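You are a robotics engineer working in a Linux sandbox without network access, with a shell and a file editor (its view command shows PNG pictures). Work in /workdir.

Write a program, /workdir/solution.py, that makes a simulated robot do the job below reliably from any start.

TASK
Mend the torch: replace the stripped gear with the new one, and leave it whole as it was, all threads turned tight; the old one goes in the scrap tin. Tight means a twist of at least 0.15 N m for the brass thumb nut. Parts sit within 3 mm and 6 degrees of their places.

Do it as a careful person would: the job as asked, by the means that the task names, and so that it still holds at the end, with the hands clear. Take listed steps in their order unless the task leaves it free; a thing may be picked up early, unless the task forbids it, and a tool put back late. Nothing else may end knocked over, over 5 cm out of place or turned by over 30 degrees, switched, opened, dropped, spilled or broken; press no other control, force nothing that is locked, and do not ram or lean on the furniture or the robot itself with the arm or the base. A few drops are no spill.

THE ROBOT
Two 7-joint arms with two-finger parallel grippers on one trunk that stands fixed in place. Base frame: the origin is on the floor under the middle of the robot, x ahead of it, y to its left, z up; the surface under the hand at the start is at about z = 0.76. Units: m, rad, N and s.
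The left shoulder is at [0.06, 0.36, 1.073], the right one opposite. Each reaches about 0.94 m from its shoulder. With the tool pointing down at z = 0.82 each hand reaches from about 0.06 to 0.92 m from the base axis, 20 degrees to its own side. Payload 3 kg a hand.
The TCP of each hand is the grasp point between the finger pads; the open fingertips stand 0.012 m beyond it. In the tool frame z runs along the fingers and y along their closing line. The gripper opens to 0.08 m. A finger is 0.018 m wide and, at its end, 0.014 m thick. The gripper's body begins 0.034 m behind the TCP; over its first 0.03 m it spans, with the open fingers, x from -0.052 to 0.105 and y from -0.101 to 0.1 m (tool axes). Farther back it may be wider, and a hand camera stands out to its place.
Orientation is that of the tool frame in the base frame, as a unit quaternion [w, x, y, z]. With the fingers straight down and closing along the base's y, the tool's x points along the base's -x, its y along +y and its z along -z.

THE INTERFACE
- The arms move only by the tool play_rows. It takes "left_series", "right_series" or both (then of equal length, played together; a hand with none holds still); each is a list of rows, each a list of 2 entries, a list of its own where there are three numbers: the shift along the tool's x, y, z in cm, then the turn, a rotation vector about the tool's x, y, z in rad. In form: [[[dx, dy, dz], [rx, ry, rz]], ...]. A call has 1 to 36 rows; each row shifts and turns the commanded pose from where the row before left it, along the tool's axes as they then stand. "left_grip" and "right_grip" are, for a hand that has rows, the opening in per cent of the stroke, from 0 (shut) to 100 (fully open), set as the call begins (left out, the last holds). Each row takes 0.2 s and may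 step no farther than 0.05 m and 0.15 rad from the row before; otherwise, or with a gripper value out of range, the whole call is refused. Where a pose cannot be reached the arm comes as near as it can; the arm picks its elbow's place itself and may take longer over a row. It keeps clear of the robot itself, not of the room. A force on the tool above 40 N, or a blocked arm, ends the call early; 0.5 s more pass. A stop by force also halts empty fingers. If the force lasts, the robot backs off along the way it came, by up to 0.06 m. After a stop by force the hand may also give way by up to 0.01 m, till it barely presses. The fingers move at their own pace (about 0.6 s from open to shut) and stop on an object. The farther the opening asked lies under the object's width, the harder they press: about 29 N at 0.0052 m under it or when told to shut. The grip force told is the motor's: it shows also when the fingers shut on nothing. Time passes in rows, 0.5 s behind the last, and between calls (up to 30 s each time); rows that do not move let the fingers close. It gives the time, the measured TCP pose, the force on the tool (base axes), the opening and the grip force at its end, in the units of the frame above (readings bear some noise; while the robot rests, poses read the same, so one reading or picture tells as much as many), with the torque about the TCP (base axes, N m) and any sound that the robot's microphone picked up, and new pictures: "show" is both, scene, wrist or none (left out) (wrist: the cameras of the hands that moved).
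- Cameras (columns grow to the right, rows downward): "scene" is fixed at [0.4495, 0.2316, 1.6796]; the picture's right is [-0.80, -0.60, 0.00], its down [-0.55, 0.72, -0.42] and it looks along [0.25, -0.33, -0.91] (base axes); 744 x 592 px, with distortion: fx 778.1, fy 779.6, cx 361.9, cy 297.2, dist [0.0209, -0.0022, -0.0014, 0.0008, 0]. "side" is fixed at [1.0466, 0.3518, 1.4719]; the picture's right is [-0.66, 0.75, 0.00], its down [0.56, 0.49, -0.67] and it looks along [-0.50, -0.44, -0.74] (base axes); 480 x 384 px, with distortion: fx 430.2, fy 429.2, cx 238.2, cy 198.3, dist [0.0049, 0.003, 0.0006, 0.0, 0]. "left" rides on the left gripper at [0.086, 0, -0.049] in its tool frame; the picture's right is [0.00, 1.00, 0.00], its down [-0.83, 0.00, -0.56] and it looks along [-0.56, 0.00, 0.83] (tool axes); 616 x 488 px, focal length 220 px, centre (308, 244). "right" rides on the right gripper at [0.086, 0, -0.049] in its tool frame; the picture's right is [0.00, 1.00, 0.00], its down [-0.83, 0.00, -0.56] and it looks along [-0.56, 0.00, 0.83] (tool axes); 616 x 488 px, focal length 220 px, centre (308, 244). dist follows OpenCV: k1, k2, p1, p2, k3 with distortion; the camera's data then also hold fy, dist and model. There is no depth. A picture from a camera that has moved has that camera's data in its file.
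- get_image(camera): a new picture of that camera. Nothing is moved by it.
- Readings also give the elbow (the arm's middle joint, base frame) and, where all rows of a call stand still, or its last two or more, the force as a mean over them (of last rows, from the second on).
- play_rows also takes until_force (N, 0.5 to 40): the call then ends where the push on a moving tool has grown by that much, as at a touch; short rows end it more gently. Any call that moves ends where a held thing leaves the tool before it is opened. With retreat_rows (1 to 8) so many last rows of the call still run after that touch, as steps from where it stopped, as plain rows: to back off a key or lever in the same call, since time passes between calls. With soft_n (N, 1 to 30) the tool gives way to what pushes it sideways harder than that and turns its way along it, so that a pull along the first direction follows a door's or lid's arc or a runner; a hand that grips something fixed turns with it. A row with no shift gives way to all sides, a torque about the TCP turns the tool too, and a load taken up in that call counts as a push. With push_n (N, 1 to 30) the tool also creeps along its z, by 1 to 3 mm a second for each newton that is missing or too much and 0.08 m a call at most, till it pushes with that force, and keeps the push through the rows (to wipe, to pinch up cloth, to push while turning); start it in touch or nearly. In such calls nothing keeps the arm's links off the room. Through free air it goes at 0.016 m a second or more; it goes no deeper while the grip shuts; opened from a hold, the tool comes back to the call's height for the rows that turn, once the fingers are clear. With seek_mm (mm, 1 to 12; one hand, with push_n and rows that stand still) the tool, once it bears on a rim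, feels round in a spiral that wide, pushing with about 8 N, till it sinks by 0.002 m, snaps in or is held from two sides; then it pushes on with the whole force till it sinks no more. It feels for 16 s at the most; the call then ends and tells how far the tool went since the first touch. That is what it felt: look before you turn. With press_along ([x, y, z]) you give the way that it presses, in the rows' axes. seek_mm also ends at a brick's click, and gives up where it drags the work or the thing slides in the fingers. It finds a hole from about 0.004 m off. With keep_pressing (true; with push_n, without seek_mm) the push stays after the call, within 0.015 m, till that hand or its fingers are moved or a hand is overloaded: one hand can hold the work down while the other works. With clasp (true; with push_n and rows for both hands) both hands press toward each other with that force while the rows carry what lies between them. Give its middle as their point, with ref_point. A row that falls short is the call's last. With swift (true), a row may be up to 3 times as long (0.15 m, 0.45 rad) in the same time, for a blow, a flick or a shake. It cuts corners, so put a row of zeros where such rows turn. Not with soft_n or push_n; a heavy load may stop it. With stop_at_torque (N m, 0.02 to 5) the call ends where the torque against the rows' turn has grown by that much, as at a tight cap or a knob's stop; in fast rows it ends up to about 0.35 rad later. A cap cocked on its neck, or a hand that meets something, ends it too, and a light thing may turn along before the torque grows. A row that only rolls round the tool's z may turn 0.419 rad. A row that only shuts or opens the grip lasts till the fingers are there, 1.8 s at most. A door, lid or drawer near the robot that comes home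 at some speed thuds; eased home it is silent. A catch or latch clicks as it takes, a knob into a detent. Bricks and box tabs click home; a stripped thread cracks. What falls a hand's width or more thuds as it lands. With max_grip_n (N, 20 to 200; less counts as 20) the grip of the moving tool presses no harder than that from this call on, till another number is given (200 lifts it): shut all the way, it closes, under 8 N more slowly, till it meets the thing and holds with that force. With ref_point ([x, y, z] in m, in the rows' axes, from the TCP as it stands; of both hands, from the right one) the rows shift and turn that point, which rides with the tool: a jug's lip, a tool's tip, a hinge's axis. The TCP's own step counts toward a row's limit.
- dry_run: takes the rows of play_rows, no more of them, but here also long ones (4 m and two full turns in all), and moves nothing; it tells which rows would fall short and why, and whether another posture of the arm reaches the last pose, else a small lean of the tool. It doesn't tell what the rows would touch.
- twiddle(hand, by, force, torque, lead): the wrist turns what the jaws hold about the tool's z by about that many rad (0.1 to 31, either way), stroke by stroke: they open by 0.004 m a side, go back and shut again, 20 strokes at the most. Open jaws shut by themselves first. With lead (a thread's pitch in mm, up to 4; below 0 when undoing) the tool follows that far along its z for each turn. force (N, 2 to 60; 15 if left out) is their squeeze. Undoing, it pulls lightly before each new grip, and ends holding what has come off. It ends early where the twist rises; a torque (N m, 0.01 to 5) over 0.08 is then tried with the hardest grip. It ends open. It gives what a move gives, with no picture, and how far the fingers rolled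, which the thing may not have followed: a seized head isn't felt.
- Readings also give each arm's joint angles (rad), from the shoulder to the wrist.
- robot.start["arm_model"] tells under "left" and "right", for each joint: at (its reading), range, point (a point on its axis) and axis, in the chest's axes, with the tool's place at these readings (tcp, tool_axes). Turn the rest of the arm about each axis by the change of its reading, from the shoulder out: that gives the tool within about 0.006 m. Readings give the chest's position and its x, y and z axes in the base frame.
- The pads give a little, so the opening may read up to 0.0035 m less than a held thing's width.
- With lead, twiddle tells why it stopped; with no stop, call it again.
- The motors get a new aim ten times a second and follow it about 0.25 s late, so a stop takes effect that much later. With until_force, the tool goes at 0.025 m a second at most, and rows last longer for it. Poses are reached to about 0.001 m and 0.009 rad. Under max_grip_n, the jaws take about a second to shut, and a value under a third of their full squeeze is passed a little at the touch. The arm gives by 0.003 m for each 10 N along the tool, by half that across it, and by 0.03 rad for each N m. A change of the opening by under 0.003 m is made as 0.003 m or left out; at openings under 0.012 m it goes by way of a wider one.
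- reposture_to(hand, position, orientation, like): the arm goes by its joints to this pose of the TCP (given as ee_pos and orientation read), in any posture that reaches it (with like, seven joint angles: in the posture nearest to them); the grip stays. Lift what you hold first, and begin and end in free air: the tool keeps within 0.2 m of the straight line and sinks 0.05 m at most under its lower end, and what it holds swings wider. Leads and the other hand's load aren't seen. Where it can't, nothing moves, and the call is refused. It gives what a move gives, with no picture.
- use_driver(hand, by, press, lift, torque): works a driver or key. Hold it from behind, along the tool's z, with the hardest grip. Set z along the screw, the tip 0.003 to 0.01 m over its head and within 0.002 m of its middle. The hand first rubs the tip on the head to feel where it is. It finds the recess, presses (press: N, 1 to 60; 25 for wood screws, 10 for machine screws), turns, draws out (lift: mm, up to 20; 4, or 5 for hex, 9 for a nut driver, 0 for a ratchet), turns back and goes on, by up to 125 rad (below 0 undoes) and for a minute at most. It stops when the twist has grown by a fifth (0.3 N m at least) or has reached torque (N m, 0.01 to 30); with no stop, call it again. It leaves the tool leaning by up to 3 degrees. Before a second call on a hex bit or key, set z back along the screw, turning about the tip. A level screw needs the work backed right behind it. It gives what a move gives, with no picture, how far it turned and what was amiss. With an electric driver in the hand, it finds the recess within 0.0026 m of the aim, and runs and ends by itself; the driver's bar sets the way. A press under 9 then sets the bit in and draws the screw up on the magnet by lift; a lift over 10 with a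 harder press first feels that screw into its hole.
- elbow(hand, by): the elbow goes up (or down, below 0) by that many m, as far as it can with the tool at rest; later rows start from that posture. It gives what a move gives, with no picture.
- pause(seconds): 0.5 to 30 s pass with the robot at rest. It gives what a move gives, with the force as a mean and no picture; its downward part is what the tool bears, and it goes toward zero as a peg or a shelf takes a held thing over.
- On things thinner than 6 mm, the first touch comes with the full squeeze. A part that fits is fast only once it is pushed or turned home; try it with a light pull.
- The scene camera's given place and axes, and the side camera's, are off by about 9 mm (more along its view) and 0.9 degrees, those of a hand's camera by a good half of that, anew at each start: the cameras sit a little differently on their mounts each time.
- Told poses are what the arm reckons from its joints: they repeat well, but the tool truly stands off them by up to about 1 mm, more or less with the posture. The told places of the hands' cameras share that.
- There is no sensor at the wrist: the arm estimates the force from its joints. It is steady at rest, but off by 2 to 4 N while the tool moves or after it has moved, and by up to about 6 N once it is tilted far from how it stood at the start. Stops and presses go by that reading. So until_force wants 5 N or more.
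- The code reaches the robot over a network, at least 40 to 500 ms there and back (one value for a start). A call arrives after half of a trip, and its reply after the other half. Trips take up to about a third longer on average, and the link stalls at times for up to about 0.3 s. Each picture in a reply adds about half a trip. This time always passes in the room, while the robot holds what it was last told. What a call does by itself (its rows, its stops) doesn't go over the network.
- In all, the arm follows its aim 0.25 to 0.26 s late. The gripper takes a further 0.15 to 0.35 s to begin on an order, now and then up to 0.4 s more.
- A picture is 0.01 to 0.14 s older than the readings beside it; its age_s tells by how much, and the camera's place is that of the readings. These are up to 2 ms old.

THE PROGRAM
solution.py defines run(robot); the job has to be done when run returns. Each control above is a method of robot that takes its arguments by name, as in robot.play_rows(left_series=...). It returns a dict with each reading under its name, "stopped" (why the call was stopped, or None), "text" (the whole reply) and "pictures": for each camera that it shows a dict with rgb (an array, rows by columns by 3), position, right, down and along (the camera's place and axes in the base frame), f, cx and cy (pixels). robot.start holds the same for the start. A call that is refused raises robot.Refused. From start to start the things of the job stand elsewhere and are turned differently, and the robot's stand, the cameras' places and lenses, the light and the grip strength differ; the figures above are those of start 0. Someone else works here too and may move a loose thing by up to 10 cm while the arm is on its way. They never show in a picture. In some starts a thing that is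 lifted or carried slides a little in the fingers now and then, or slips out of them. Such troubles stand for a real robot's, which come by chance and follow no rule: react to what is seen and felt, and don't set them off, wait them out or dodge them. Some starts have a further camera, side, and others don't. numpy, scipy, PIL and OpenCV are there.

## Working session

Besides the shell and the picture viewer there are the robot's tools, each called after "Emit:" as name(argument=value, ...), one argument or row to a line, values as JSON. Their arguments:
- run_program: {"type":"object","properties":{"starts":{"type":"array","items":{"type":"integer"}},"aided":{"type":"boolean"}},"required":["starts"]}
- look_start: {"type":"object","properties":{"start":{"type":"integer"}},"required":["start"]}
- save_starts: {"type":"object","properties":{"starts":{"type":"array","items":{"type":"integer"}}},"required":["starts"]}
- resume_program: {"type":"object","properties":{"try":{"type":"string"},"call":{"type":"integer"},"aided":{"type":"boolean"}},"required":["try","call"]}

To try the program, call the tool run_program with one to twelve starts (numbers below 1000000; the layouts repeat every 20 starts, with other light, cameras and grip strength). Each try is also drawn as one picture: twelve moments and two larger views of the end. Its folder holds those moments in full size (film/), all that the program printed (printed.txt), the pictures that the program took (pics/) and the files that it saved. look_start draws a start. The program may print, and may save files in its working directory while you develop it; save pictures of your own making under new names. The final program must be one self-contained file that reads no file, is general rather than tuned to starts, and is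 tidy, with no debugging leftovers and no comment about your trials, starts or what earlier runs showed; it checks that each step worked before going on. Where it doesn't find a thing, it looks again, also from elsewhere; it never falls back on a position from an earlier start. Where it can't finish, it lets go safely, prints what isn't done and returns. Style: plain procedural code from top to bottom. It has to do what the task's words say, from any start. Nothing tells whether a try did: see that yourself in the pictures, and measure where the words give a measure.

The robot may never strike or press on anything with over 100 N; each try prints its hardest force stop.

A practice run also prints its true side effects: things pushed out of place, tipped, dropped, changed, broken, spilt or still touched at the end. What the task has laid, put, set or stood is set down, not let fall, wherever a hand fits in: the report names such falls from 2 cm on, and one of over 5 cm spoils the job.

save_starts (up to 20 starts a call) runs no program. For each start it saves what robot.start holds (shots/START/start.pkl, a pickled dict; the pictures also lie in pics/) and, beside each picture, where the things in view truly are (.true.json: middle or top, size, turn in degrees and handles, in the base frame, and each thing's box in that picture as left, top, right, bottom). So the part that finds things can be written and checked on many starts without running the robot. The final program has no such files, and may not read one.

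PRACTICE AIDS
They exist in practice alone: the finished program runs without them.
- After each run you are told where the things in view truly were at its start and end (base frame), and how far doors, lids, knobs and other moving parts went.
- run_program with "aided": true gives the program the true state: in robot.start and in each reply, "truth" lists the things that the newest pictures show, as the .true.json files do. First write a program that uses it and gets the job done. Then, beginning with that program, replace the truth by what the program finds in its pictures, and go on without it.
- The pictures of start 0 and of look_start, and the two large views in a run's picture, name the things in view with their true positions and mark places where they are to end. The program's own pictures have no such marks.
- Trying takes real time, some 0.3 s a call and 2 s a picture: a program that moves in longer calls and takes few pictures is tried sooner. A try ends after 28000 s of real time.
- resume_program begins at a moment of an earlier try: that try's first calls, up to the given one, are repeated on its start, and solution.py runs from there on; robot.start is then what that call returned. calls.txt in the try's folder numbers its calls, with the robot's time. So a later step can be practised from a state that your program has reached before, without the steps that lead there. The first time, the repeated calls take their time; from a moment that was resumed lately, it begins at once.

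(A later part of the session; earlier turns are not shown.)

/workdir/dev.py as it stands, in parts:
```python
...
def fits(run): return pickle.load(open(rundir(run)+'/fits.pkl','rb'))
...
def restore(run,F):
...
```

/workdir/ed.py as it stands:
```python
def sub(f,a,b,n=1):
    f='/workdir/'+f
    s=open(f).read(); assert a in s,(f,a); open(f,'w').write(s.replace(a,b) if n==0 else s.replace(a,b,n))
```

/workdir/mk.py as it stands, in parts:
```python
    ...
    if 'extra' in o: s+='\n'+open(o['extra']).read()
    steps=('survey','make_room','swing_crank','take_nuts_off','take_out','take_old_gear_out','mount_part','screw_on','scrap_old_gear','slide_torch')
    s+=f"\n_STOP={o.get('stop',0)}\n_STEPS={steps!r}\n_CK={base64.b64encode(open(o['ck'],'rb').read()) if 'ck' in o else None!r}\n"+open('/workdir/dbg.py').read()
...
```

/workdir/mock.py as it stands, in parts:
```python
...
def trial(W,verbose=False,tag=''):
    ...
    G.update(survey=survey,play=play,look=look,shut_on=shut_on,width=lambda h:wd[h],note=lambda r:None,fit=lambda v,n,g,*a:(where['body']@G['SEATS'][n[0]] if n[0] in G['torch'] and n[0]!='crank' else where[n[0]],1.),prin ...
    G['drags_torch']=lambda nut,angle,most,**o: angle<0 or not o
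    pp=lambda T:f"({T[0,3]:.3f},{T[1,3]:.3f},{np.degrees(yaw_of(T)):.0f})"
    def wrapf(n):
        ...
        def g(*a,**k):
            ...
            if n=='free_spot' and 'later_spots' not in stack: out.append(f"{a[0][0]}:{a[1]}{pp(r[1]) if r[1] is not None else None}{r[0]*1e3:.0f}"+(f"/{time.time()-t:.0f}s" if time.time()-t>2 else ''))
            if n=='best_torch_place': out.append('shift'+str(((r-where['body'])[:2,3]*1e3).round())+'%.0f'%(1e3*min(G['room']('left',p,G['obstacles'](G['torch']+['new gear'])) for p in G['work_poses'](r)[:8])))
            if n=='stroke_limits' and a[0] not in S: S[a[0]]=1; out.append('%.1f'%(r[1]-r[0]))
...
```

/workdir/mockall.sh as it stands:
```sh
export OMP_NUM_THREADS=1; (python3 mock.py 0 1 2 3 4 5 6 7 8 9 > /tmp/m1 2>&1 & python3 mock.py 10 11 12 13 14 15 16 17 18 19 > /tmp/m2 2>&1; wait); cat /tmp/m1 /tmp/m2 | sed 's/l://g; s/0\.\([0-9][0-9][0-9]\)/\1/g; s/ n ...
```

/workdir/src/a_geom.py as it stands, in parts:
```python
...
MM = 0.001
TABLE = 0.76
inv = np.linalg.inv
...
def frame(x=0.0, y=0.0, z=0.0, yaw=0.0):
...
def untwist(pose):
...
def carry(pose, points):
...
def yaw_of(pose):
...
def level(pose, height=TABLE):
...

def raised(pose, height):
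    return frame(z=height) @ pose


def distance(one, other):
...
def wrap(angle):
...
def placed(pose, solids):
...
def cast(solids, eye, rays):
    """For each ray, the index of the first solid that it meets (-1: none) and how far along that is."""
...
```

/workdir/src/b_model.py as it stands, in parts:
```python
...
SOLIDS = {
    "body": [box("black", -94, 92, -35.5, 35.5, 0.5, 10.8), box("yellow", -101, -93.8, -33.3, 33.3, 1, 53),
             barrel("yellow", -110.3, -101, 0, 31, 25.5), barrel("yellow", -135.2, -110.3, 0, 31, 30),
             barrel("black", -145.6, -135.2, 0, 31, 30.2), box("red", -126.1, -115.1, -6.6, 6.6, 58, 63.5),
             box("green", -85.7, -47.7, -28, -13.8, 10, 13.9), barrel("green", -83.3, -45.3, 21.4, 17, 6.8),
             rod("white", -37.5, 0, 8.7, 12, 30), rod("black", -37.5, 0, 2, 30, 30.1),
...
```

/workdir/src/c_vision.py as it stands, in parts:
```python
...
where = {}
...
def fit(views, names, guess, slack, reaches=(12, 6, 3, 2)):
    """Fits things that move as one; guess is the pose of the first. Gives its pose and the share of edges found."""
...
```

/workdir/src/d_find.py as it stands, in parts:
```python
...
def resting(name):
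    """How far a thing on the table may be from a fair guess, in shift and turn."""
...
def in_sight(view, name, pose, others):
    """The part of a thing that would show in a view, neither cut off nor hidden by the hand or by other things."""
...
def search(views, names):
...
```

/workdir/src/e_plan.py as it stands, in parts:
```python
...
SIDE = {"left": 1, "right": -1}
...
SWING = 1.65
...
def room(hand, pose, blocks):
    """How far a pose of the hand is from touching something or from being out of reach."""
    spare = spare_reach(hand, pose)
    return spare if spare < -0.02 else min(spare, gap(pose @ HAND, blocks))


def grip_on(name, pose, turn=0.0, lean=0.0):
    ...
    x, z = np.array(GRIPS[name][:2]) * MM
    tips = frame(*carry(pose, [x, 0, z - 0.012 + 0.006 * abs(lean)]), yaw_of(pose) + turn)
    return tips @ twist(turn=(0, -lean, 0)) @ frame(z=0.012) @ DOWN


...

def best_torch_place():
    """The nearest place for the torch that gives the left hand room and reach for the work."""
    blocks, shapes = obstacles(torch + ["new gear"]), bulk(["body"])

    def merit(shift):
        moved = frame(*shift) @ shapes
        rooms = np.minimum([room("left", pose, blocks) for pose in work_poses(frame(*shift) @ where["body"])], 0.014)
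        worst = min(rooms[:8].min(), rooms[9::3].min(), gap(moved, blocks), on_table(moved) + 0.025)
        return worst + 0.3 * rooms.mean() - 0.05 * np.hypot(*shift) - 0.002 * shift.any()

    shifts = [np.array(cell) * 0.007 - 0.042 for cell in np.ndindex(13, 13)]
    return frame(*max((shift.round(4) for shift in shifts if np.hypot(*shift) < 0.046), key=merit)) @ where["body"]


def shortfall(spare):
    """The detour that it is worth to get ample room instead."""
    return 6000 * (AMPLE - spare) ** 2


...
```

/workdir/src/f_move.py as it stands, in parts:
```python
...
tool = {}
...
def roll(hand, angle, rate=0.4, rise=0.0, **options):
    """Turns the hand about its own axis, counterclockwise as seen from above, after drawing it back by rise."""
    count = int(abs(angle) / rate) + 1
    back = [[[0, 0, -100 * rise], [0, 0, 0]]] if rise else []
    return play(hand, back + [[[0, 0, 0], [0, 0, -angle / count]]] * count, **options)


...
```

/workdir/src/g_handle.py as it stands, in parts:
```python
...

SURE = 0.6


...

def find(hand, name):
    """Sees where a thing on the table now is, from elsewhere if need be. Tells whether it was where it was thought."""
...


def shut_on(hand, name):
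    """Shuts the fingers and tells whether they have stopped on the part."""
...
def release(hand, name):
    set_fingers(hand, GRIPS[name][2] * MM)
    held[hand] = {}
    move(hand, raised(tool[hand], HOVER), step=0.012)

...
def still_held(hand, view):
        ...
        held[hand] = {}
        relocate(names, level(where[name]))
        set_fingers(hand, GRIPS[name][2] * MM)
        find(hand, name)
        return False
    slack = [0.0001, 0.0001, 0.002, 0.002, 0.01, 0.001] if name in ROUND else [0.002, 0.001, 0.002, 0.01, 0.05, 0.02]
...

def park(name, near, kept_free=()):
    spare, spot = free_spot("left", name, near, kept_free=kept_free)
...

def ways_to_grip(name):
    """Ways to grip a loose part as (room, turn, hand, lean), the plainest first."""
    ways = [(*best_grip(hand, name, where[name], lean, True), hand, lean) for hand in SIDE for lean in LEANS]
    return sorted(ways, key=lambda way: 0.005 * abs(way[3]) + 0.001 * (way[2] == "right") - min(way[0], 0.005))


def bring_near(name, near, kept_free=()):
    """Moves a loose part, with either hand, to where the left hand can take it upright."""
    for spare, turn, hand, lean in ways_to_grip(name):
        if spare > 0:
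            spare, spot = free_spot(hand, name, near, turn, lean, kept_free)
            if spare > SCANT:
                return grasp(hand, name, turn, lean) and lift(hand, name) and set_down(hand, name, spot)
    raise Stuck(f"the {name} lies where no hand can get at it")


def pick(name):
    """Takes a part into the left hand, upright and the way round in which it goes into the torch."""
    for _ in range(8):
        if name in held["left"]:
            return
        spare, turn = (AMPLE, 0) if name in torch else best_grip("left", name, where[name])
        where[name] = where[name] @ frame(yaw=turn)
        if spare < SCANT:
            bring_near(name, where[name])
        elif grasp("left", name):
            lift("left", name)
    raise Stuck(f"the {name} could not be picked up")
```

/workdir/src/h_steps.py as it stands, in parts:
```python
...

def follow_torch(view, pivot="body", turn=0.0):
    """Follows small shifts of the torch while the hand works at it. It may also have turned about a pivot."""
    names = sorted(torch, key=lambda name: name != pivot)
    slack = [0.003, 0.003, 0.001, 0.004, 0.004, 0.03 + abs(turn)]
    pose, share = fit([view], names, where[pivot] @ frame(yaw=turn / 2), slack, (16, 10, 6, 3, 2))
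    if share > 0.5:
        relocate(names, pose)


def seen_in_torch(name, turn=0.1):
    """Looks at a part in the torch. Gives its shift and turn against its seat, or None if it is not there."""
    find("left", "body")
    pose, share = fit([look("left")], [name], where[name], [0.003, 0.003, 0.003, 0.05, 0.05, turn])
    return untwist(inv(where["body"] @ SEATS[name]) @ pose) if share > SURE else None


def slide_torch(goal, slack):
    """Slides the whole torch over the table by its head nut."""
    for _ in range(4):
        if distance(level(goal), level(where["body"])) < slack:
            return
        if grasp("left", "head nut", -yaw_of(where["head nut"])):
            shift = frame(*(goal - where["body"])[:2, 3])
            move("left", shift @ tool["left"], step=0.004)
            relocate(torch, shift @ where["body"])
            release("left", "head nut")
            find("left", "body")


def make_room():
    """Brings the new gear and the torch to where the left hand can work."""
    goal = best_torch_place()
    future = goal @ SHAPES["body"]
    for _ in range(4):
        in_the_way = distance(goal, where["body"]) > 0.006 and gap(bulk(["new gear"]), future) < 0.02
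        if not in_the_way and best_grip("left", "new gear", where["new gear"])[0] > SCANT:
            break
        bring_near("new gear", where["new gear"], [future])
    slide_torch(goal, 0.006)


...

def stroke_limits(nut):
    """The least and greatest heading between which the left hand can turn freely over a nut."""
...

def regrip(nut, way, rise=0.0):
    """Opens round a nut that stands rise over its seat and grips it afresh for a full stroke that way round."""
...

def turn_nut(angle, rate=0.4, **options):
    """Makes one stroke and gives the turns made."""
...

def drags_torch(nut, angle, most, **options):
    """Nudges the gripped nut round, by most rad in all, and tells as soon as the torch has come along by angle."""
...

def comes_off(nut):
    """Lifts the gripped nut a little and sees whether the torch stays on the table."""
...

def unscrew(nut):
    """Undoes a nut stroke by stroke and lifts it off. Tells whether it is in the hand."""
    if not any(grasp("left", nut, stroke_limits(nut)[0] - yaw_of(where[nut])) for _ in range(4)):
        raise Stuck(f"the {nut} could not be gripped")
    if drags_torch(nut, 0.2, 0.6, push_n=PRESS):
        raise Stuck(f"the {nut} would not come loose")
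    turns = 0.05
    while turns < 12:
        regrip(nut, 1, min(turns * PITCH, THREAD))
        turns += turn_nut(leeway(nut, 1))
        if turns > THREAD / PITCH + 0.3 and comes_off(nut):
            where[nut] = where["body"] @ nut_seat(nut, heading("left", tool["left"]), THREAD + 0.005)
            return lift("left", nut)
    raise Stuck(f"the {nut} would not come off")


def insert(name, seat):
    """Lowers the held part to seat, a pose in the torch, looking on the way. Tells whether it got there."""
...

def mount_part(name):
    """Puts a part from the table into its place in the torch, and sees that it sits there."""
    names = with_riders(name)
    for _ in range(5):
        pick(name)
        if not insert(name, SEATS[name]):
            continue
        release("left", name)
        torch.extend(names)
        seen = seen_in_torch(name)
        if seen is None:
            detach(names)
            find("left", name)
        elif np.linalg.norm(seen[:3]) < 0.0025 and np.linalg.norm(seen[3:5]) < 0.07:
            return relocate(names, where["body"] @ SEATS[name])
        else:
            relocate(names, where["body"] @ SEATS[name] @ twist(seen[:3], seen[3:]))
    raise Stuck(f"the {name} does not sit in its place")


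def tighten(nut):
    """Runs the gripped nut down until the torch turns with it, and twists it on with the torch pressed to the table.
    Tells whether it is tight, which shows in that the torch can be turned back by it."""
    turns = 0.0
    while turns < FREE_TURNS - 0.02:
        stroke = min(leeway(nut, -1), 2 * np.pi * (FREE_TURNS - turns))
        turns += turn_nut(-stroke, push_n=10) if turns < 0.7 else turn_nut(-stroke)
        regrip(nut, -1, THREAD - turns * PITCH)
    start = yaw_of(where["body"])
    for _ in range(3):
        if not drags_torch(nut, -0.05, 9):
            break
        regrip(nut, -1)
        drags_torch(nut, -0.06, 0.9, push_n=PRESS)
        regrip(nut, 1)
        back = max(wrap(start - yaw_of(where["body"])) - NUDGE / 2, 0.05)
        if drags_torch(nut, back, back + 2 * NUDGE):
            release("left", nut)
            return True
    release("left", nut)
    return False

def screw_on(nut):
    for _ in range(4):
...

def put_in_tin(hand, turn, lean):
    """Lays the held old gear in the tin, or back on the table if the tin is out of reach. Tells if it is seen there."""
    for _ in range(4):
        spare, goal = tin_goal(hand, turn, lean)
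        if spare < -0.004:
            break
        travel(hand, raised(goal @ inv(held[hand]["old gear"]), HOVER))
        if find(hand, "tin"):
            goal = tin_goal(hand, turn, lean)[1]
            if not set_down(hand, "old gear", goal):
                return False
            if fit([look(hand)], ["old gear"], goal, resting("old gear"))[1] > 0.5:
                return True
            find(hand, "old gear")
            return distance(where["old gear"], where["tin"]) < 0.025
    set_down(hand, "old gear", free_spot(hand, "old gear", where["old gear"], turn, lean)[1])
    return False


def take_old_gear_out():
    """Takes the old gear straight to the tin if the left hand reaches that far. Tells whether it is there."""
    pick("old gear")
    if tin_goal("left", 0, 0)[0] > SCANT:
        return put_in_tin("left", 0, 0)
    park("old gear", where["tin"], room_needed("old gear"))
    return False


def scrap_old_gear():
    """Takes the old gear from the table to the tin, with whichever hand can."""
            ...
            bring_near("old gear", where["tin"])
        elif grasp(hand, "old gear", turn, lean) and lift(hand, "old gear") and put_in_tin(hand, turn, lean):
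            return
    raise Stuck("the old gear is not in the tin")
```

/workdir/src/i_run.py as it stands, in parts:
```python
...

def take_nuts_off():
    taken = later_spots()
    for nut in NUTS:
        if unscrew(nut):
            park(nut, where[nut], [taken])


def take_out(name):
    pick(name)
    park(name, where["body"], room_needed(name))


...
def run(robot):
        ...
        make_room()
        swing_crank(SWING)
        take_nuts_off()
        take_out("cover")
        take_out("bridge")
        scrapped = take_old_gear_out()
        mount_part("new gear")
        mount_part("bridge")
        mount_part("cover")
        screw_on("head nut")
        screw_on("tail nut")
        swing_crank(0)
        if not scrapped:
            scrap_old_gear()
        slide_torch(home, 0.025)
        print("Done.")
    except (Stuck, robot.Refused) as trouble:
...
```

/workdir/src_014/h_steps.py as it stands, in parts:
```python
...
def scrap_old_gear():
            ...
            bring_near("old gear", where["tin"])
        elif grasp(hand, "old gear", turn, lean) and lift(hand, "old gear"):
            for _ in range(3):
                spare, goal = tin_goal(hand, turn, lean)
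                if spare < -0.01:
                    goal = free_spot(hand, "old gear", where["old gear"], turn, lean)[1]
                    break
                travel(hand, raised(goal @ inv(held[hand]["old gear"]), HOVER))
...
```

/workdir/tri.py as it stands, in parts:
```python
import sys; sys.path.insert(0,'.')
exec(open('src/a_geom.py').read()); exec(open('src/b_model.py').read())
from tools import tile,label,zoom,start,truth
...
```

```bash
cd /workdir; rm -rf src_016; cp -r src src_016; python3 - <<'E'
from ed import sub
# ---- geometry
sub('src/a_geom.py','''def raised(pose, height):''','''def lies_flat(pose):
    return pose[2, 2] > 0.99 and pose[2, 3] < TABLE + 0.005


def raised(pose, height):''')
# ---- planning
sub('src/e_plan.py','''    spare = spare_reach(hand, pose)
    return spare if spare < -0.02 else min(spare, gap(pose @ HAND, blocks))
''','''    spare, heights = spare_reach(hand, pose), (pose @ HAND)[-3:, 2]
    over_table = min(heights[:, 3] - abs(heights[:, :3]).sum(1)) - TABLE
    return spare if spare < -0.02 else min(spare, over_table, gap(pose @ HAND, blocks))
''')
sub('src/e_plan.py','''    tips = frame(*carry(pose, [x, 0, z - 0.012 + 0.006 * abs(lean)]), yaw_of(pose) + turn)
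    return tips''','''    tips = pose @ frame(x, 0, z - 0.012 + 0.006 * abs(lean), turn)
    if pose[2, 2] > 0.99:
        tips = level(tips, tips[2, 3])
    return tips''')
s=open('src/e_plan.py').read(); a=s.index('def best_torch_place'); b=s.index('def shortfall')
s=s[:a]+'''def best_torch_place():
    """The nearest place for the torch that gives the left hand room and reach for the work."""
    blocks = obstacles(torch + ["new gear"])

    def merit(place):
        shapes = place @ SHAPES["body"]
        rooms = np.minimum([room("left", pose, blocks) for pose in work_poses(place)], 0.02)
        worst = min(rooms[:8].min(), rooms[9::3].min(), gap(shapes, blocks), on_table(shapes) + 0.025)
        away = displacement(place)
        return worst + 0.5 * rooms.mean() - 0.06 * away - 0.002 * (away > MM)

    shifts = [(x, y) for x, y in product(np.arange(-6, 7) * 0.009, repeat=2) if np.hypot(x, y) < 0.056]
    return max((frame(*shift) @ where["body"] @ frame(yaw=turn) for shift in shifts for turn in (-0.2, 0, 0.2)), key=merit)


'''+s[b:]
s=s.replace('''def best_torch_place''','''def displacement(place):
    """How far the torch lies from a place, measured at its nuts."""
    return max(distance(level(place) @ SEATS[nut], level(where["body"]) @ SEATS[nut]) for nut in NUTS)


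def best_torch_place''')
open('src/e_plan.py','w').write(s)
# ---- moving
sub('src/f_move.py','''    """Turns the hand about its own axis, counterclockwise as seen from above, after drawing it back by rise."""
    count = int(abs(angle) / rate) + 1
    back = [[[0, 0, -100 * rise], [0, 0, 0]]] if rise else []
    return play(hand, back + [[[0, 0, 0], [0, 0, -angle / count]]] * count, **options)
''','''    """Turns the hand about its own axis, counterclockwise as seen from above, once it has risen or begun to push."""
    count = int(abs(angle) / rate) + 1
    first = [[[0, 0, -100 * rise], [0, 0, 0]]] if rise else [STILL] * 3 * ("push_n" in options)
    return play(hand, first + [[[0, 0, 0], [0, 0, -angle / count]]] * count, **options)
''')
# ---- handling
s=open('src/g_handle.py').read(); a=s.index('def find(hand'); b=s.index('def shut_on')
s=s[:a]+'''def settled(pose):
    return level(pose) if lies_flat(pose) else pose


def search_fallen(hand, names):
    """Looks from two places for a part that may lie on other things, and aslant, near where it was last.
    Gives its pose and the share found."""
    name, start = names[0], tool[hand]
    views = []
    for back, rise in ((0, 0.03), (0.07, 0.05)):
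        move(hand, frame(-back, 0, rise) @ start)
        views.append(look(hand))
    others = {thing: pose for thing, pose in where.items() if thing not in names}
    ground = [solid for thing, pose in others.items() for solid in placed(pose, SOLIDS[thing])]
    best = where[name], 0.0
    for shift in sorted(product(np.arange(-4, 5) * 0.01, repeat=2), key=np.linalg.norm):
        above = frame(*shift) @ level(where[name], TABLE + 0.1)
        drop = min(cast(ground, above[:3, 3], np.array([[0, 0, -1.0]]))[1][0], 0.1)
        slack = [0.02, 0.02, 0.02, 0.3, 0.3, resting(name)[5]]
        pose, share = fit(views, names, raised(above, -drop), slack, (16, 10, 6, 3, 2))
        share *= min(min(in_sight(view, name, pose, others) for view in views) / 0.5, 1)
        best = max(best, (settled(pose), share), key=lambda result: result[1])
        if best[1] > 0.8:
            break
    return best


def find(hand, name, fallen=False):
    """Sees where a thing now is, from elsewhere if need be. Tells whether it was where it was thought."""
    names = group(name)
    before = settled(where[names[0]])
    if fallen:
        pose, share = search_fallen(hand, names)
    else:
        view = look(hand)
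        pose, share = max((fit([view], names, before, resting(names[0]), reaches)
                           for reaches in ((6, 3, 2), (24, 12, 6, 3, 2))), key=lambda result: result[1])
        if share > (FAIR if distance(pose, before) < 0.004 else SURE):
            relocate(names, pose)
            return distance(pose, before) < 0.012
        pose, share = search([view], names) if lies_flat(before) else search_fallen(hand, names)
    for aside, ahead in ((0, 0.03), (0.1, 0), (-0.1, 0), (0.22, 0), (-0.22, 0), (0, 0.07)):
        if share <= SURE:
            pose, share = search([overlook(hand, before[1, 3] + aside, ahead)], names)
    if share <= SURE:
        raise Stuck(f"the {names[0]} is nowhere to be seen")
    if names[0] == "bridge" and abs(wrap(yaw_of(pose) - yaw_of(before))) > np.pi / 2:
        pose = pose @ frame(yaw=np.pi)
    relocate(names, pose)
    return False


'''+s[b:]
s=s.replace('SURE = 0.6\n','''# The share of a thing's edges that must show for it to count as seen: anywhere, and where it was expected.
SURE, FAIR = 0.6, 0.42
''')
s=s.replace('''        relocate(names, level(where[name]))
        set_fingers(hand, GRIPS[name][2] * MM)
        find(hand, name)
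''','''        set_fingers(hand, GRIPS[name][2] * MM)
        find(hand, name, fallen=True)
''')
a=s.index('def park(')
s=s[:a]+'''def ways_to_grip(name):
    """Ways to grip a loose part as (room, turn, hand, lean), the plainest first."""
    ways = [(*best_grip(hand, name, where[name], lean, True), hand, lean) for hand in SIDE for lean in LEANS]
    return sorted(ways, key=lambda way: 0.005 * abs(way[3]) + 0.001 * (way[2] == "right") - min(way[0], 0.005))


def bring_near(name, near, kept_free=()):
    """Tries to move a loose part, with either hand, to where the left hand can take it upright from the table."""
    for least in (SCANT, -0.003):
        for spare, turn, hand, lean in ways_to_grip(name):
            if spare > least - SCANT:
                spare, spot = free_spot(hand, name, near, turn, lean, kept_free)
                if spare > least:
                    return grasp(hand, name, turn, lean) and lift(hand, name) and set_down(hand, name, spot)
    raise Stuck(f"the {name} lies where no hand can get at it")


def handy(name):
    """Whether the left hand can take a loose part as it lies."""
    return lies_flat(where[name]) and best_grip("left", name, where[name])[0] > SCANT


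def pick(name):
    """Takes a part into the left hand, upright and the way round in which it goes into the torch."""
    for _ in range(10):
        if name in held["left"]:
            return
        if name not in torch:
            if not handy(name):
                bring_near(name, where[name])
                continue
            where[name] = where[name] @ frame(yaw=best_grip("left", name, where[name])[1])
        if grasp("left", name):
            lift("left", name)
    raise Stuck(f"the {name} could not be picked up")


def park(name, near, kept_free=()):
    """Takes a part and lays it on the table, out of the way."""
    for _ in range(6):
        pick(name)
        spare, spot = free_spot("left", name, near, kept_free=kept_free)
        if spare < -0.005:
            raise Stuck(f"there is no room on the table for the {name}")
        if set_down("left", name, spot):
            return
    raise Stuck(f"the {name} keeps slipping out of the fingers")
'''
open('src/g_handle.py','w').write(s)

# ---- steps
s=open('src/h_steps.py').read()
def swap(s,first,last,new):
    a=s.index(first); b=s.index(last); return s[:a]+new+s[b:]
s=swap(s,'def follow_torch','def stroke_limits','''def follow_torch(view, pivot="body", turn=0.0):
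    """Follows small shifts of the torch while the hand works at it. It may also have turned about a pivot.
    Tells whether it was seen."""
    names = sorted(torch, key=lambda name: name != pivot)
    slack = [0.003, 0.003, 0.001, 0.004, 0.004, 0.03 + abs(turn)]
    pose, share = fit([view], [name for name in names if name != "crank"], where[pivot] @ frame(yaw=turn / 2), slack,
                      (16, 10, 6, 3, 2))
    if share > FAIR:
        relocate(names, pose)
    return share > FAIR


def slide_torch(place, slack):
    """Slides the whole torch over the table by its head nut."""
    for _ in range(4):
        if displacement(place) < slack:
            return
        if grasp("left", "head nut", -yaw_of(where["head nut"])):
            change = level(place) @ inv(level(where["body"]))
            move("left", change @ tool["left"], step=0.004)
            relocate(torch, change @ where["body"])
            release("left", "head nut")
            find("left", "body")


def make_room():
    """Brings the new gear and the torch to where the left hand can work, and gives that place of the torch."""
    place = best_torch_place()
    future = place @ SHAPES["body"]
    for _ in range(6):
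        if handy("new gear") and (displacement(place) < 0.006 or gap(bulk(["new gear"]), future) > 0.015):
            break
        bring_near("new gear", where["new gear"], [future])
    slide_torch(place, 0.006)
    return place


def swing_crank(goal):
    """Turns the crank by its hub until it is seen to stand at the angle goal against the torch."""
    for _ in range(6):
        travel("left", raised(grip_on("crank", where["crank"]), HOVER), opening=GRIPS["crank"][2] * MM)
        find("left", "body")
        view = look("left")
        pose, share = max((fit([view], ["crank"], where["crank"] @ frame(yaw=turn), [0.002] * 3 + [0.01, 0.01, 0.3])
                           for turn in np.linspace(-0.9, 0.9, 13)), key=lambda result: result[1])
        angle = wrap(yaw_of(pose if share > FAIR else where["crank"]) - yaw_of(where["body"]))
        where["crank"] = where["body"] @ SEATS["crank"] @ frame(yaw=angle)
        if abs(angle - goal) < (0.2 if goal else 0.04):
            return
        if grasp("left", "crank"):
            roll("left", goal - angle, 0.08)
            where["crank"] = where["crank"] @ frame(yaw=goal - angle)
            release("left", "crank")
    raise Stuck("the crank would not turn")


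''')
s=swap(s,'def regrip','def turn_nut','''def grip_nut(nut, way):
    """Grips a nut on its stud for a full stroke that way round."""
    if not any(grasp("left", nut, stroke_limits(nut)[int(way < 0)] - yaw_of(where[nut])) for _ in range(4)):
        raise Stuck(f"the {nut} could not be gripped")


def regrip(nut, way, rise=0.0):
    """Opens round a nut that stands rise over its seat and grips it afresh for a full stroke that way round."""
    yaw = stroke_limits(nut)[int(way < 0)]
    set_fingers("left", GRIPS[nut][2] * MM)
    roll("left", yaw - heading("left", tool["left"]), rise=0.024)
    where[nut] = where["body"] @ nut_seat(nut, yaw, rise)
    if follow_torch(look("left")):
        move("left", grip_on(nut, where[nut]), step=0.005)
        if shut_on("left", nut):
            return
        release("left", nut)
    grip_nut(nut, way)


''')
s=swap(s,'def drags_torch','def comes_off','''def nudge(nut, way, **options):
    """Turns the gripped nut a little and tells whether the torch has come along."""
    if leeway(nut, way) < NUDGE:
        regrip(nut, way)
    start = yaw_of(where["body"])
    roll("left", way * NUDGE, 0.026, **options)
    if not follow_torch(look("left"), nut, way * NUDGE):
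        regrip(nut, way)
    return way * wrap(yaw_of(where["body"]) - start) > NUDGE / 2


def drags_torch(nut, way, nudges, **options):
    return any(nudge(nut, way, **options) for _ in range(nudges))


''')
s=swap(s,'def unscrew','def insert','''def unscrew(nut):
    """Undoes a nut stroke by stroke and lifts it off."""
    grip_nut(nut, 1)
    if all(drags_torch(nut, 1, 5, push_n=push) for push in (PRESS, PRESS + 6)):
        raise Stuck(f"the {nut} would not come loose")
    turns = 0.05
    while turns < 12:
        regrip(nut, 1, min(turns * PITCH, THREAD))
        turns += turn_nut(leeway(nut, 1))
        if turns > THREAD / PITCH + 0.3 and comes_off(nut):
            where[nut] = where["body"] @ nut_seat(nut, heading("left", tool["left"]), THREAD + 0.005)
            return lift("left", nut)
    raise Stuck(f"the {nut} would not come off")


''')
s=swap(s,'def mount_part','def screw_on','''def mount_part(name):
    """Puts a part from the table into its place in the torch, and sees that it sits there."""
    names = with_riders(name)
    slack = [0.0001, 0.0001, 0.003, 0.01, 0.01, 0.001] if name in ROUND else [0.003, 0.003, 0.003, 0.05, 0.05, 0.1]
    for _ in range(6):
        pick(name)
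        if not insert(name, SEATS[name]):
            continue
        release("left", name)
        torch.extend(names)
        find("left", "body")
        seat = where["body"] @ SEATS[name]
        pose, share = fit([look("left")], [name], seat, slack)
        if share < FAIR:
            detach(names)
            find("left", name, fallen=True)
        elif distance(pose, seat) < 0.0025 and pose[2, 2] > np.cos(0.07):
            return relocate(names, seat)
        else:
            relocate(names, pose)
    raise Stuck(f"the {name} does not sit in its place")


def tighten(nut):
    """Runs the gripped nut down until the torch turns with it, and twists it on with the torch pressed to the table.
    Tells whether it is tight, which shows in that the torch can be turned back by it."""
    turns = 0.0
    while turns < FREE_TURNS - 0.02:
        stroke = min(leeway(nut, -1), 2 * np.pi * (FREE_TURNS - turns))
        turns += turn_nut(-stroke, push_n=10) if turns < 0.7 else turn_nut(-stroke)
        regrip(nut, -1, THREAD - turns * PITCH)
    for _ in range(3):
        if not drags_torch(nut, -1, 90):
            break
        regrip(nut, -1)
        drags_torch(nut, -1, 9, push_n=PRESS)
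        regrip(nut, 1)
        if drags_torch(nut, 1, 3):
            release("left", nut)
            return True
    release("left", nut)
    return False


''')
s=swap(s,'def put_in_tin','def scrap_old_gear','''def put_in_tin(hand, turn, lean):
    """Lays the held old gear in the tin if the hand reaches there. Tells whether the gear is seen in it."""
    for _ in range(3):
        spare, goal = tin_goal(hand, turn, lean)
        if spare < -0.004:
            return False
        travel(hand, raised(goal @ inv(held[hand]["old gear"]), HOVER))
        if not still_held(hand, look(hand)):
            break
        find(hand, "tin")
        if distance(tin_goal(hand, turn, lean)[1], goal) < 0.015:
            if set_down(hand, "old gear", tin_goal(hand, turn, lean)[1]):
                relocate(["old gear"], level(where["old gear"], TABLE + 0.004))
                if fit([look(hand)], ["old gear"], where["old gear"], resting("old gear"))[1] < FAIR:
                    find(hand, "old gear", fallen=True)
            break
    return not held[hand] and distance(where["old gear"], where["tin"]) < 0.03


def take_old_gear_out():
    """Takes the old gear straight to the tin if the left hand reaches that far. Tells whether it is there."""
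    pick("old gear")
    if tin_goal("left", 0, 0)[0] > SCANT and put_in_tin("left", 0, 0):
        return True
    park("old gear", where["tin"], room_needed("old gear"))
    return False


''')
s=s.replace('''        elif grasp(hand, "old gear", turn, lean) and lift(hand, "old gear") and put_in_tin(hand, turn, lean):
            return
''','''        elif grasp(hand, "old gear", turn, lean) and lift(hand, "old gear"):
            if put_in_tin(hand, turn, lean):
                return
            if held[hand]:
                set_down(hand, "old gear", free_spot(hand, "old gear", where["old gear"], turn, lean)[1])
''')
open('src/h_steps.py','w').write(s)

# ---- run
sub('src/i_run.py','''def take_nuts_off():
    taken = later_spots()
    for nut in NUTS:
        if unscrew(nut):
            park(nut, where[nut], [taken])


def take_out(name):
    pick(name)
    park(name, where["body"], room_needed(name))
''','''def take_nut_off(nut):
    unscrew(nut)
    park(nut, where[nut], [later_spots()])


def take_out(name):
    park(name, where["body"], room_needed(name))
''')
sub('src/i_run.py','''        make_room()
        swing_crank(SWING)
        take_nuts_off()
''','''        place = make_room()
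        swing_crank(SWING)
        take_nut_off("tail nut")
        slide_torch(place, 0.008)
        take_nut_off("head nut")
''')
sub('src/i_run.py','''        screw_on("head nut")
        screw_on("tail nut")
        swing_crank(0)
        if not scrapped:
            scrap_old_gear()
        slide_torch(home, 0.025)
''','''        swing_crank(SWING)
        screw_on("head nut")
        slide_torch(place, 0.008)
        screw_on("tail nut")
        slide_torch(place, 0.015)
        swing_crank(0)
        if not scrapped:
            scrap_old_gear()
        slide_torch(home, 0.015)
''')
sub('mk.py',"'take_nuts_off'","'take_nut_off'")
sub('mock.py',"G['drags_torch']=lambda nut,angle,most,**o: angle<0 or not o","G['drags_torch']=lambda nut,way,most,**o: way<0 or not o")
E
sed -n '/^def later_spots/,/^def take_nut_off/p' src/i_run.py
```

```text
def later_spots():
    """The space that the cover, the bridge and the old gear will take up on the table."""
    now, parts = dict(where), list(torch)
    for nut in NUTS:
        relocate([nut], frame(z=-10))
    for name, near in (("cover", "body"), ("bridge", "body"), ("old gear", "tin")):
        relocate(with_riders(name), free_spot("left", name, where[near], kept_free=room_needed(name))[1])
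        torch.remove(name)
    taken = bulk(["cover", "crank", "bridge", "old gear"])
    where.update(now)
    torch[:] = parts
    return taken


def take_nut_off(nut):
```

```bash
cd /workdir; python3 - <<'E'
from ed import sub
sub('mock.py',"out.append('shift'+str(((r-where['body'])[:2,3]*1e3).round())+","out.append('shift'+str(((r-where['body'])[:2,3]*1e3).round())+'%.0fdeg '%np.degrees(yaw_of(inv(where['body'])@r))+")
E
bash mockall.sh | cut -c1-260
```

```text
0 shift[-27.   0.]0deg 30 4.6 tail(628,217,-60)10 4.6 head(763,277,0)10 cover(718,217,-60)10 bridge(627,-083,0)10 old(627,-143,-90)4 [left old 0.3] TIN l 20 Done. 
     gap 4 crank cover; reach 20 scrap_old_gear/put_in_tin:left/set_down:left:old; calls 341 looks 114 rows 2149 top 099 18s
1 shift[-36.   9.]-0deg 39 r:new(728,-049,-90)10/3s [right new 0.3] 4.6 tail(713,-089,-90)3 4.6 head(850,391,-60)6 cover(805,331,-30)10 bridge(745,451,-90)10 old(820,451,-90)10 old(728,-049,30)8 [right old -0.7] TIN r 11 Done. 
     gap 4 crank cover; reach -11 scrap_old_gear/put_in_tin:right/traveright; calls 362 looks 120 rows 2516 top 114 28s
2 shift[0. 0.]-0deg 37 4.6 tail(594,-020,60)9 4.6 head(580,380,60)8 cover(640,360,-120)8 bridge(624,020,-120)10 TIN l 20 Done. 
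     gap 4 leaflet new; reach 38 set_down:left:tail; calls 318 looks 107 rows 2002 top 092 11s
3 shift[0. 0.]-0deg 22 4.6 tail(639,-041,120)7 4.6 head(564,339,90)7 cover(639,419,-90)10 bridge(594,-001,-150)8 TIN l 16 Done. 
     gap 4 crank cover; reach 7 set_down:left:tail; calls 318 looks 107 rows 2036 top 092 12s
4 shift[-36.   0.]-0deg 23 new(639,-132,-90)10 [left new 0.3] 4.6 tail(579,-151,0)10 4.6 head(640,328,60)10 cover(640,248,0)2 bridge(579,-091,180)8 old(594,-212,-90)10 [right old 0] TIN r 20 Done. 
     gap 4 crank cover; reach 15 set_down:left:old; calls 352 looks 117 rows 2284 top 092 14s
5 shift[-27.   0.]-11deg 28 4.6 tail(580,-112,60)10 4.6 head(583,368,-60)10 cover(658,368,-60)9 bridge(581,028,0)8 TIN l 18 Done. 
     gap 4 crank cover; reach 20 put_in_tin:left/set_down:left:old/traveleft; calls 332 looks 111 rows 2109 top 092 13s
6 shift[0. 0.]0deg 48 4.6 tail(628,048,60)10 4.6 head(763,047,0)10 cover(705,428,180)10 bridge(689,068,-120)10 TIN l 17 Done. 
     gap 4 crank cover; reach 17 put_in_tin:left/set_down:left:old; calls 318 looks 107 rows 2004 top 111 12s
7 shift[-9.  0.]0deg 25 4.6 tail(699,097,0)10 4.6 head(579,417,-30)5 cover(654,497,180)4 bridge(714,257,0)7 TIN l 20 Done. 
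     gap 4 crank cover; reach 28 set_down:left:cover/traveleft; calls 325 looks 109 rows 2075 top 092 13s
8 shift[-9.  0.]0deg 26 4.6 tail(706,056,30)10 4.6 head(781,496,90)10 cover(706,136,0)8 bridge(631,256,0)10 old(661,-084,-90)10 [right old 0] TIN r 20 Done. 
     gap 4 crank cover; reach 49 traveright; calls 335 looks 112 rows 2195 top 092 10s
9 shift[-18.   0.]-0deg 24 new(679,-022,180)10 4.6 tail(664,-142,0)7 4.6 head(739,418,60)10 cover(754,338,180)9 bridge(679,138,180)9 old(694,-082,-90)10 [right old 0] TIN r 8 Done. 
     gap 4 crank cover; reach -7 slide_torch/head/traveleft/traveright; calls 352 looks 117 rows 2273 top 092 17s
10 shift[0. 0.]0deg 23 new(668,048,150)10 [left new -0.3] 0.9 tail(623,088,30)8 4.6 head(743,408,90)10 cover(683,368,-60)8 bridge(608,148,-30)9 TIN l 8 Done. 
     gap 4 leaflet cover/traveleft; reach 7 put_in_tin:left/set_down:left:old; calls 672 looks 179 rows 2625 top 092 13s
11 shift[-36.   0.]0deg 40 new(653,-032,-120)10 [left new -0.3] 4.6 tail(593,-032,30)10 4.6 head(728,328,0)9 cover(668,288,-60)10 bridge(578,048,0)10 old(653,-132,-60)10 [right old 0] TIN r 20 Done. 
     gap 4 crank cover; reach 26 set_down:left:old; calls 352 looks 117 rows 2256 top 092 14s
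12 shift[0. 0.]-0deg 38 new(629,-051,150)8 [left new 0.3] 4.6 tail(614,-131,0)7 4.6 head(733,369,90)6 cover(703,309,180)6 bridge(734,-031,0)10 TIN l 12 Done. 
     gap 3 tin bring_near:new/new; reach 9 bring_near:new/new/traveleft; calls 327 looks 110 rows 2137 top 092 19s
13 shift[0. 0.]-0deg 47 4.6 tail(594,-030,60)10 4.6 head(640,430,60)10/2s cover(655,350,180)10 bridge(699,110,0)9 TIN l 20 Done. 
     gap 4 crank cover; reach 35 put_in_tin:left/set_down:left:old; calls 318 looks 107 rows 2052 top 092 13s
14 shift[0. 0.]0deg 55 new(765,080,-60)10 [left new -0.5] 4.6 tail(735,520,60)10 4.6 head(795,520,90)10 cover(795,440,180)10 bridge(735,020,-90)9 old(735,-040,-90)10 [right old -0.7] TIN r 19 Done. 
     gap 4 crank cover; reach 13 set_down:left:old; calls 337 looks 113 rows 2233 top 104 15s
15 shift[-27.   0.]0deg 24 new(680,110,150)8 4.6 tail(680,-050,60)10 4.6 head(665,230,0)7 cover(755,330,0)9 bridge(680,030,0)10 old(740,-030,-60)10 [right old 0.3] TIN r 13 Done. 
     gap 4 crank cover; reach 13 set_down:left:old; calls 352 looks 117 rows 2283 top 092 11s
16 shift[-9.  0.]11deg 22 r:new(735,-040,30)10 [right new -0.5] 4.6 tail(675,-000,30)10 4.6 head(660,180,0)7 cover(690,340,-90)9 bridge(690,120,180)10 old(690,-100,-90)10 [right old 0] TIN r 20 Done. 
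     gap 4 crank cover; reach 12 slide_torch/head/traveleft/traveright; calls 353 looks 117 rows 2310 top 092 9s
17 shift[-36.  18.]0deg 17 r:new(635,-072,-90)9 [right new 0] 4.6 tail(574,408,30)10 4.6 head(574,348,-90)8 cover(590,-212,-90)10 bridge(619,008,0)6 old(575,-052,-120)7 [right old 0] TIN r 20 Done. 
     gap 4 crank cover; reach 23 cover; calls 353 looks 117 rows 2378 top 104 19s
18 shift[0. 0.]-0deg 38 r:new(685,-090,-90)10 [right new 0] 4.6 tail(685,170,-30)6 4.6 head(715,350,60)10 cover(760,290,-120)10 bridge(685,110,0)4 old(715,410,-120)10 old(685,-110,0)10 [right old 0] TIN r 14 Done. 
     gap 4 crank cover; reach -2 traveright; calls 347 looks 116 rows 2358 top 114 19s
19 shift[-18.   0.]-0deg 28 r:new(746,-020,30)10 [right new 0] 4.6 tail(716,-080,0)7 4.6 head(776,020,60)4 cover(791,480,180)3 bridge(731,120,180)7 TIN l 5 Done. 
     gap 4 crank cover; reach 4 set_down:left:head; calls 342 looks 114 rows 2216 top 104 13s
```

```bash
cd /workdir; export OMP_NUM_THREADS=1; python3 - <<'E'
from dev import *
L=pickle.load(open('layouts.pkl','rb'))
where.update(L[10]); B=where['body']
blocks=obstacles(torch+['new gear'])
for sh,t in (((0,0),0),((-.018,0),0),((-.036,0),0),((-.018,0),-.2),((-.036,0),-.2)):
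    P=frame(*sh)@B@frame(yaw=t)
    print(sh,t,(1e3*np.array([room('left',p,blocks) for p in work_poses(P)])).round(), round(1e3*gap(P@SHAPES['body'],blocks)), round(1e3*on_table(P@SHAPES['body'])), round(1e3*displacement(P)))
    print('   ',[round(1e3*room('left',grip_on('tail nut',P@SEATS['tail nut'],y-yaw_of(P)),blocks)) for y in np.arange(-3.1,1.4,.2)])
E
```

```text
(0, 0) 0 [ 32.  45.  38.  23.  42.  75.  50.  27.  70. 102.  70. -15.  41. -15.] 31 14 0
    [-9, -11, -8, -2, -2, -7, -8, -5, -8, -13, -15, -12, -4, 7, 22, 39, 32, 15, 2, -8, -13, -15, -12]
(-0.018, 0) 0 [ 49.  63.  55.  41.  59.  92.  67.  44.  87. 102.  80.   2.  58.   2.] 48 -4 18
    [8, 6, 9, 15, 15, 10, 9, 12, 9, 4, 2, 6, 13, 24, 39, 56, 49, 32, 19, 9, 4, 2, 6]
(-0.036, 0) 0 [ 66.  80.  72.  58.  76. 109.  84.  61. 102. 102.  79.  20.  75.  20.] 65 -22 36
    [26, 24, 26, 32, 32, 27, 26, 29, 27, 21, 20, 23, 30, 41, 56, 74, 66, 50, 36, 27, 21, 20, 23]
(-0.018, 0) -0.2 [ 45.  56.  52.  42.  52.  79.  88.  58.  77. 102.  77.  15.  71.  15.] 59 18 33
    [21, 19, 21, 28, 28, 23, 21, 24, 22, 16, 15, 18, 25, 37, 51, 69, 62, 45, 32, 22, 16, 15, 18]
(-0.036, 0) -0.2 [ 62.  73.  69.  60.  69.  96. 105.  75.  94. 102.  81.  32.  88.  32.] 76 0 50
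    [38, 36, 39, 45, 45, 40, 39, 42, 39, 34, 32, 35, 43, 54, 69, 86, 79, 62, 49, 39, 34, 32, 35]
```

```bash
cd /workdir; python3 - <<'E'
from ed import sub
sub('src/e_plan.py',"return worst + 0.5 * rooms.mean() - 0.06 * away","return worst + 0.3 * (rooms.mean() + rooms.min()) - 0.06 * away")
E
bash mockall.sh | cut -c1-200 | awk '{ if (NR%2==1) printf "%s %s %s %s |", $1,$2,$3,$4; else print }' | cut -c1-170; grep -o " [0-3]\.[0-9] " /tmp/m1 /tmp/m2; grep -c Done /tmp/m1 /tmp/m2
```

```text
0 shift[-18. 0.]-11deg 26 |     gap 4 crank cover; reach 20 scrap_old_gear/put_in_tin:left/set_down:left:old; calls 341 looks 114 rows 2194 top 104 12s
1 shift[-36. 9.]-0deg 39 |     gap 4 crank cover; reach -11 scrap_old_gear/put_in_tin:right/traveright; calls 362 looks 120 rows 2516 top 114 24s
2 shift[0. 0.]-0deg 37 |     gap 4 leaflet new; reach 38 set_down:left:tail; calls 318 looks 107 rows 2002 top 092 10s
3 shift[0. 0.]-0deg 22 |     gap 4 crank cover; reach 7 set_down:left:tail; calls 318 looks 107 rows 2036 top 092 12s
4 shift[-36. 0.]-0deg 23 |     gap 4 crank cover; reach 15 set_down:left:old; calls 352 looks 117 rows 2284 top 092 15s
5 shift[-45. 0.]0deg 42 |     gap 4 crank cover; reach 20 put_in_tin:left/set_down:left:old/traveleft; calls 332 looks 111 rows 2089 top 092 13s
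6 shift[0. 0.]0deg 48 |     gap 4 crank cover; reach 17 put_in_tin:left/set_down:left:old; calls 318 looks 107 rows 2004 top 111 12s
7 shift[-18. 0.]0deg 34 |     gap 4 crank cover; reach 28 set_down:left:cover/traveleft; calls 332 looks 111 rows 2136 top 111 17s
8 shift[-9. 0.]0deg 26 |     gap 4 crank cover; reach 49 traveright; calls 335 looks 112 rows 2195 top 092 10s
9 shift[-18. 0.]-0deg 24 |     gap 4 crank cover; reach -7 slide_torch/head/traveleft/traveright; calls 352 looks 117 rows 2273 top 092 13s
10 shift[-27. 9.]-11deg 51 |     gap 3 leaflet head/traveleft; reach 7 put_in_tin:left/set_down:left:old; calls 341 looks 114 rows 2147 top 099 11s
11 shift[-27. 0.]-11deg 33 |     gap 4 crank cover; reach 27 set_down:left:old; calls 352 looks 117 rows 2304 top 092 12s
12 shift[0. 0.]-0deg 38 |     gap 3 tin bring_near:new/new; reach 9 bring_near:new/new/traveleft; calls 327 looks 110 rows 2137 top 092 17s
13 shift[0. 0.]-0deg 47 |     gap 4 crank cover; reach 35 put_in_tin:left/set_down:left:old; calls 318 looks 107 rows 2052 top 092 10s
14 shift[0. 0.]0deg 55 |     gap 4 crank cover; reach 13 set_down:left:old; calls 337 looks 113 rows 2233 top 104 13s
15 shift[-27. 0.]0deg 24 |     gap 4 crank cover; reach 13 set_down:left:old; calls 352 looks 117 rows 2283 top 092 12s
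16 shift[-9. 0.]11deg 22 |     gap 4 crank cover; reach 12 slide_torch/head/traveleft/traveright; calls 353 looks 117 rows 2310 top 092 11s
17 shift[-36. 27.]0deg 18 |     gap 4 crank cover; reach 23 cover; calls 353 looks 117 rows 2384 top 099 15s
18 shift[0. 0.]-0deg 38 |     gap 4 crank cover; reach -2 traveright; calls 347 looks 116 rows 2358 top 114 23s
19 shift[-18. 0.]-0deg 28 |     gap 4 crank cover; reach 4 set_down:left:head; calls 342 looks 114 rows 2216 top 104 13s
/tmp/m1:10
/tmp/m2:10
```

```bash
cd /workdir; export OMP_NUM_THREADS=1; python3 - <<'E'
from dev import *
# offline checks: tin refit, seated gear check, crank angle multistart
F=[F for F in fits('016_start26') if F['views'][-1]['call']==221][0]; vs=restore('016_start26',F)
for r in ((6,3,2),(24,12,6,3,2)):
    p,q=fit(vs,F['names'],F['guess'],F['slack'],r); print('tin',r,q,untwist(inv(F['guess'])@p)*1e3)
for run in ('016_start25','016_start26','016_start32','016_start35','016_start37','016_start38','016_start39','016_start40','016_start30','016_start31','016_start36'):
    out=[]
    for F in fits(run):
        if F['slack'][:4]==[0.003,0.003,0.003,0.05] and F['names'][0]!='crank':
            vs=restore(run,F); n=F['names'][0]; seat=where['body']@SEATS[n]
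            slack=[0.0001, 0.0001, 0.003, 0.01, 0.01, 0.001] if n in ROUND else [0.003, 0.003, 0.003, 0.05, 0.05, 0.1]
            p,q=fit(vs,[n],seat,slack); out.append(f"{n} q{q:.2f} d{distance(p,seat)*1e3:.1f} t{np.arccos(p[2,2]):.3f}")
            if n=='cover':
                t=time.time(); p,q=max((fit(vs, ["crank"], where["crank"] @ frame(yaw=turn), [0.002] * 3 + [0.01, 0.01, 0.3]) for turn in np.linspace(-0.9, 0.9, 13)), key=lambda result: result[1])
                cr=[o for o in vs[0]['truth'] if 'crank' in o['name']]
                out.append(f"crank q{q:.2f} {np.degrees(yaw_of(p)):.0f} was {np.degrees(yaw_of(where['crank'])):.0f} true {[o.get('yaw') for o in cr]} {time.time()-t:.1f}s")
    print(run,out[:5])
E
```

```text
tin (6, 3, 2) 0.5454545454545454 [-0.46 -0.96  0.2   0.95  0.1  -4.5 ]
tin (24, 12, 6, 3, 2) 0.5454545454545454 [-0.46 -0.96  0.21  0.95  0.17 -4.7 ]
016_start25 ['new gear q0.97 d0.4 t0.007']
016_start26 ['new gear q0.95 d1.1 t0.007']
016_start32 ['new gear q0.84 d0.4 t0.004']
016_start35 ['new gear q0.85 d0.8 t0.010']
016_start37 ['new gear q0.95 d0.7 t0.015']
016_start38 ['new gear q0.92 d0.2 t0.008']
016_start39 ['new gear q0.92 d0.1 t0.007']
016_start40 ['new gear q0.94 d0.1 t0.013']
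016_start30 ['new gear q0.97 d0.0 t0.007', 'bridge q0.97 d1.9 t0.028', 'cover q0.98 d0.8 t0.004', 'crank q0.95 53 was 51 true [52.0] 0.4s']
016_start31 ['new gear q0.97 d0.4 t0.010', 'bridge q0.92 d0.4 t0.010', 'cover q0.96 d1.5 t0.005', 'crank q0.94 27 was 33 true [34.0] 0.4s']
016_start36 ['new gear q0.94 d0.7 t0.003', 'bridge q0.93 d1.3 t0.037', 'cover q0.90 d1.7 t0.006', 'crank q0.80 -19 was -7 true [-18.0] 0.4s']
```

```bash
cd /workdir; export OMP_NUM_THREADS=1; python3 - <<'E'
from ed import sub
sub('src/h_steps.py',"distance(pose, seat) < 0.0025 and pose[2, 2] > np.cos(0.07)","distance(pose, seat) < 0.0035 and pose[2, 2] > np.cos(0.09)")
E
python3 - <<'E'
from dev import *
for run in sorted(glob.glob('runs/016*')):
    run=run[5:]; out=[]
    for F in fits(run):
        if F['names'][0]=='crank':
            vs=restore(run,F)
            p,q=max((fit(vs, ["crank"], where["crank"] @ frame(yaw=turn), [0.002] * 3 + [0.01, 0.01, 0.3]) for turn in np.linspace(-0.9, 0.9, 13)), key=lambda result: result[1])
            cr=[o for o in vs[0]['truth'] if 'crank' in o['name']]
            out.append(f"q{q:.2f} {np.degrees(yaw_of(p)):.1f} was {np.degrees(yaw_of(where['crank'])):.0f} true {[o.get('yaw') for o in cr]}")
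    print(run,out)
E
```

```text
016_start21 ['q0.97 2.0 was 3 true [2.0]']
016_start25 ['q0.88 25.0 was 24 true [25.0]']
016_start26 ['q0.98 -8.7 was -9 true [-9.0]']
016_start30 ['q0.98 41.0 was 41 true [41.0]', 'q0.95 -32.0 was -41 true [-32.0]', 'q0.90 -40.8 was -41 true [-41.0]']
016_start31 ['q0.86 26.1 was 26 true [26.0]']
016_start32 ['q0.97 -13.3 was -13 true [-13.0]']
016_start35 ['q0.76 -1.0 was -0 true [-1.0]']
016_start36 ['q1.00 -9.0 was -8 true [-9.0]']
016_start37 ['q0.69 9.0 was 8 true [9.0]']
016_start38 ['q0.82 -19.8 was -19 true [-20.0]']
016_start39 ['q0.89 -2.3 was -2 true [-2.0]']
016_start40 ['q0.85 20.6 was 20 true [20.0]']
```

```bash
cd /workdir; export OMP_NUM_THREADS=1; python3 - <<'E'
from dev import *
c=pickle.load(open('runs/016_start35/ck6.pkl','rb')); print(c['res'],c['calls'])
c['res']=[None,level(c['where']['body']),None,None,None,None,None,None]
pickle.dump(c,open('/tmp/ck35.pkl','wb'))
c=pickle.load(open('runs/016_start32/ck4.pkl','rb')); where.update(c['where']); torch[:]=c['torch']
print([(round(w[0]*1e3,1),round(w[1],2),w[2],w[3]) for w in ways_to_grip('head nut')])
E
python3 mk.py ck=/tmp/ck35.pkl stop=9
```

```text
[None, None, None, None, None, None] 232
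[(np.float64(10.7), np.float64(1.57), 'left', -0.5), (np.float64(11.0), np.float64(1.31), 'left', -0.7), (np.float64(1.9), np.float64(4.45), 'left', 0.3), (np.float64(1.6), np.float64(1.31), 'left', -0.3), (np.float64(-9.4), np.float64(4.97), 'left', 0), (np.float64(-21.1), np.float64(3.4), 'right', -0.7), (np.float64(-28.4), np.float64(3.93), 'right', -0.5), (np.float64(-55.5), np.float64(0.79), 'right', 0.3), (np.float64(-56.1), np.float64(3.93), 'right', -0.3), (np.float64(-112.4), np.float64(0.79), 'right', 0)]
```

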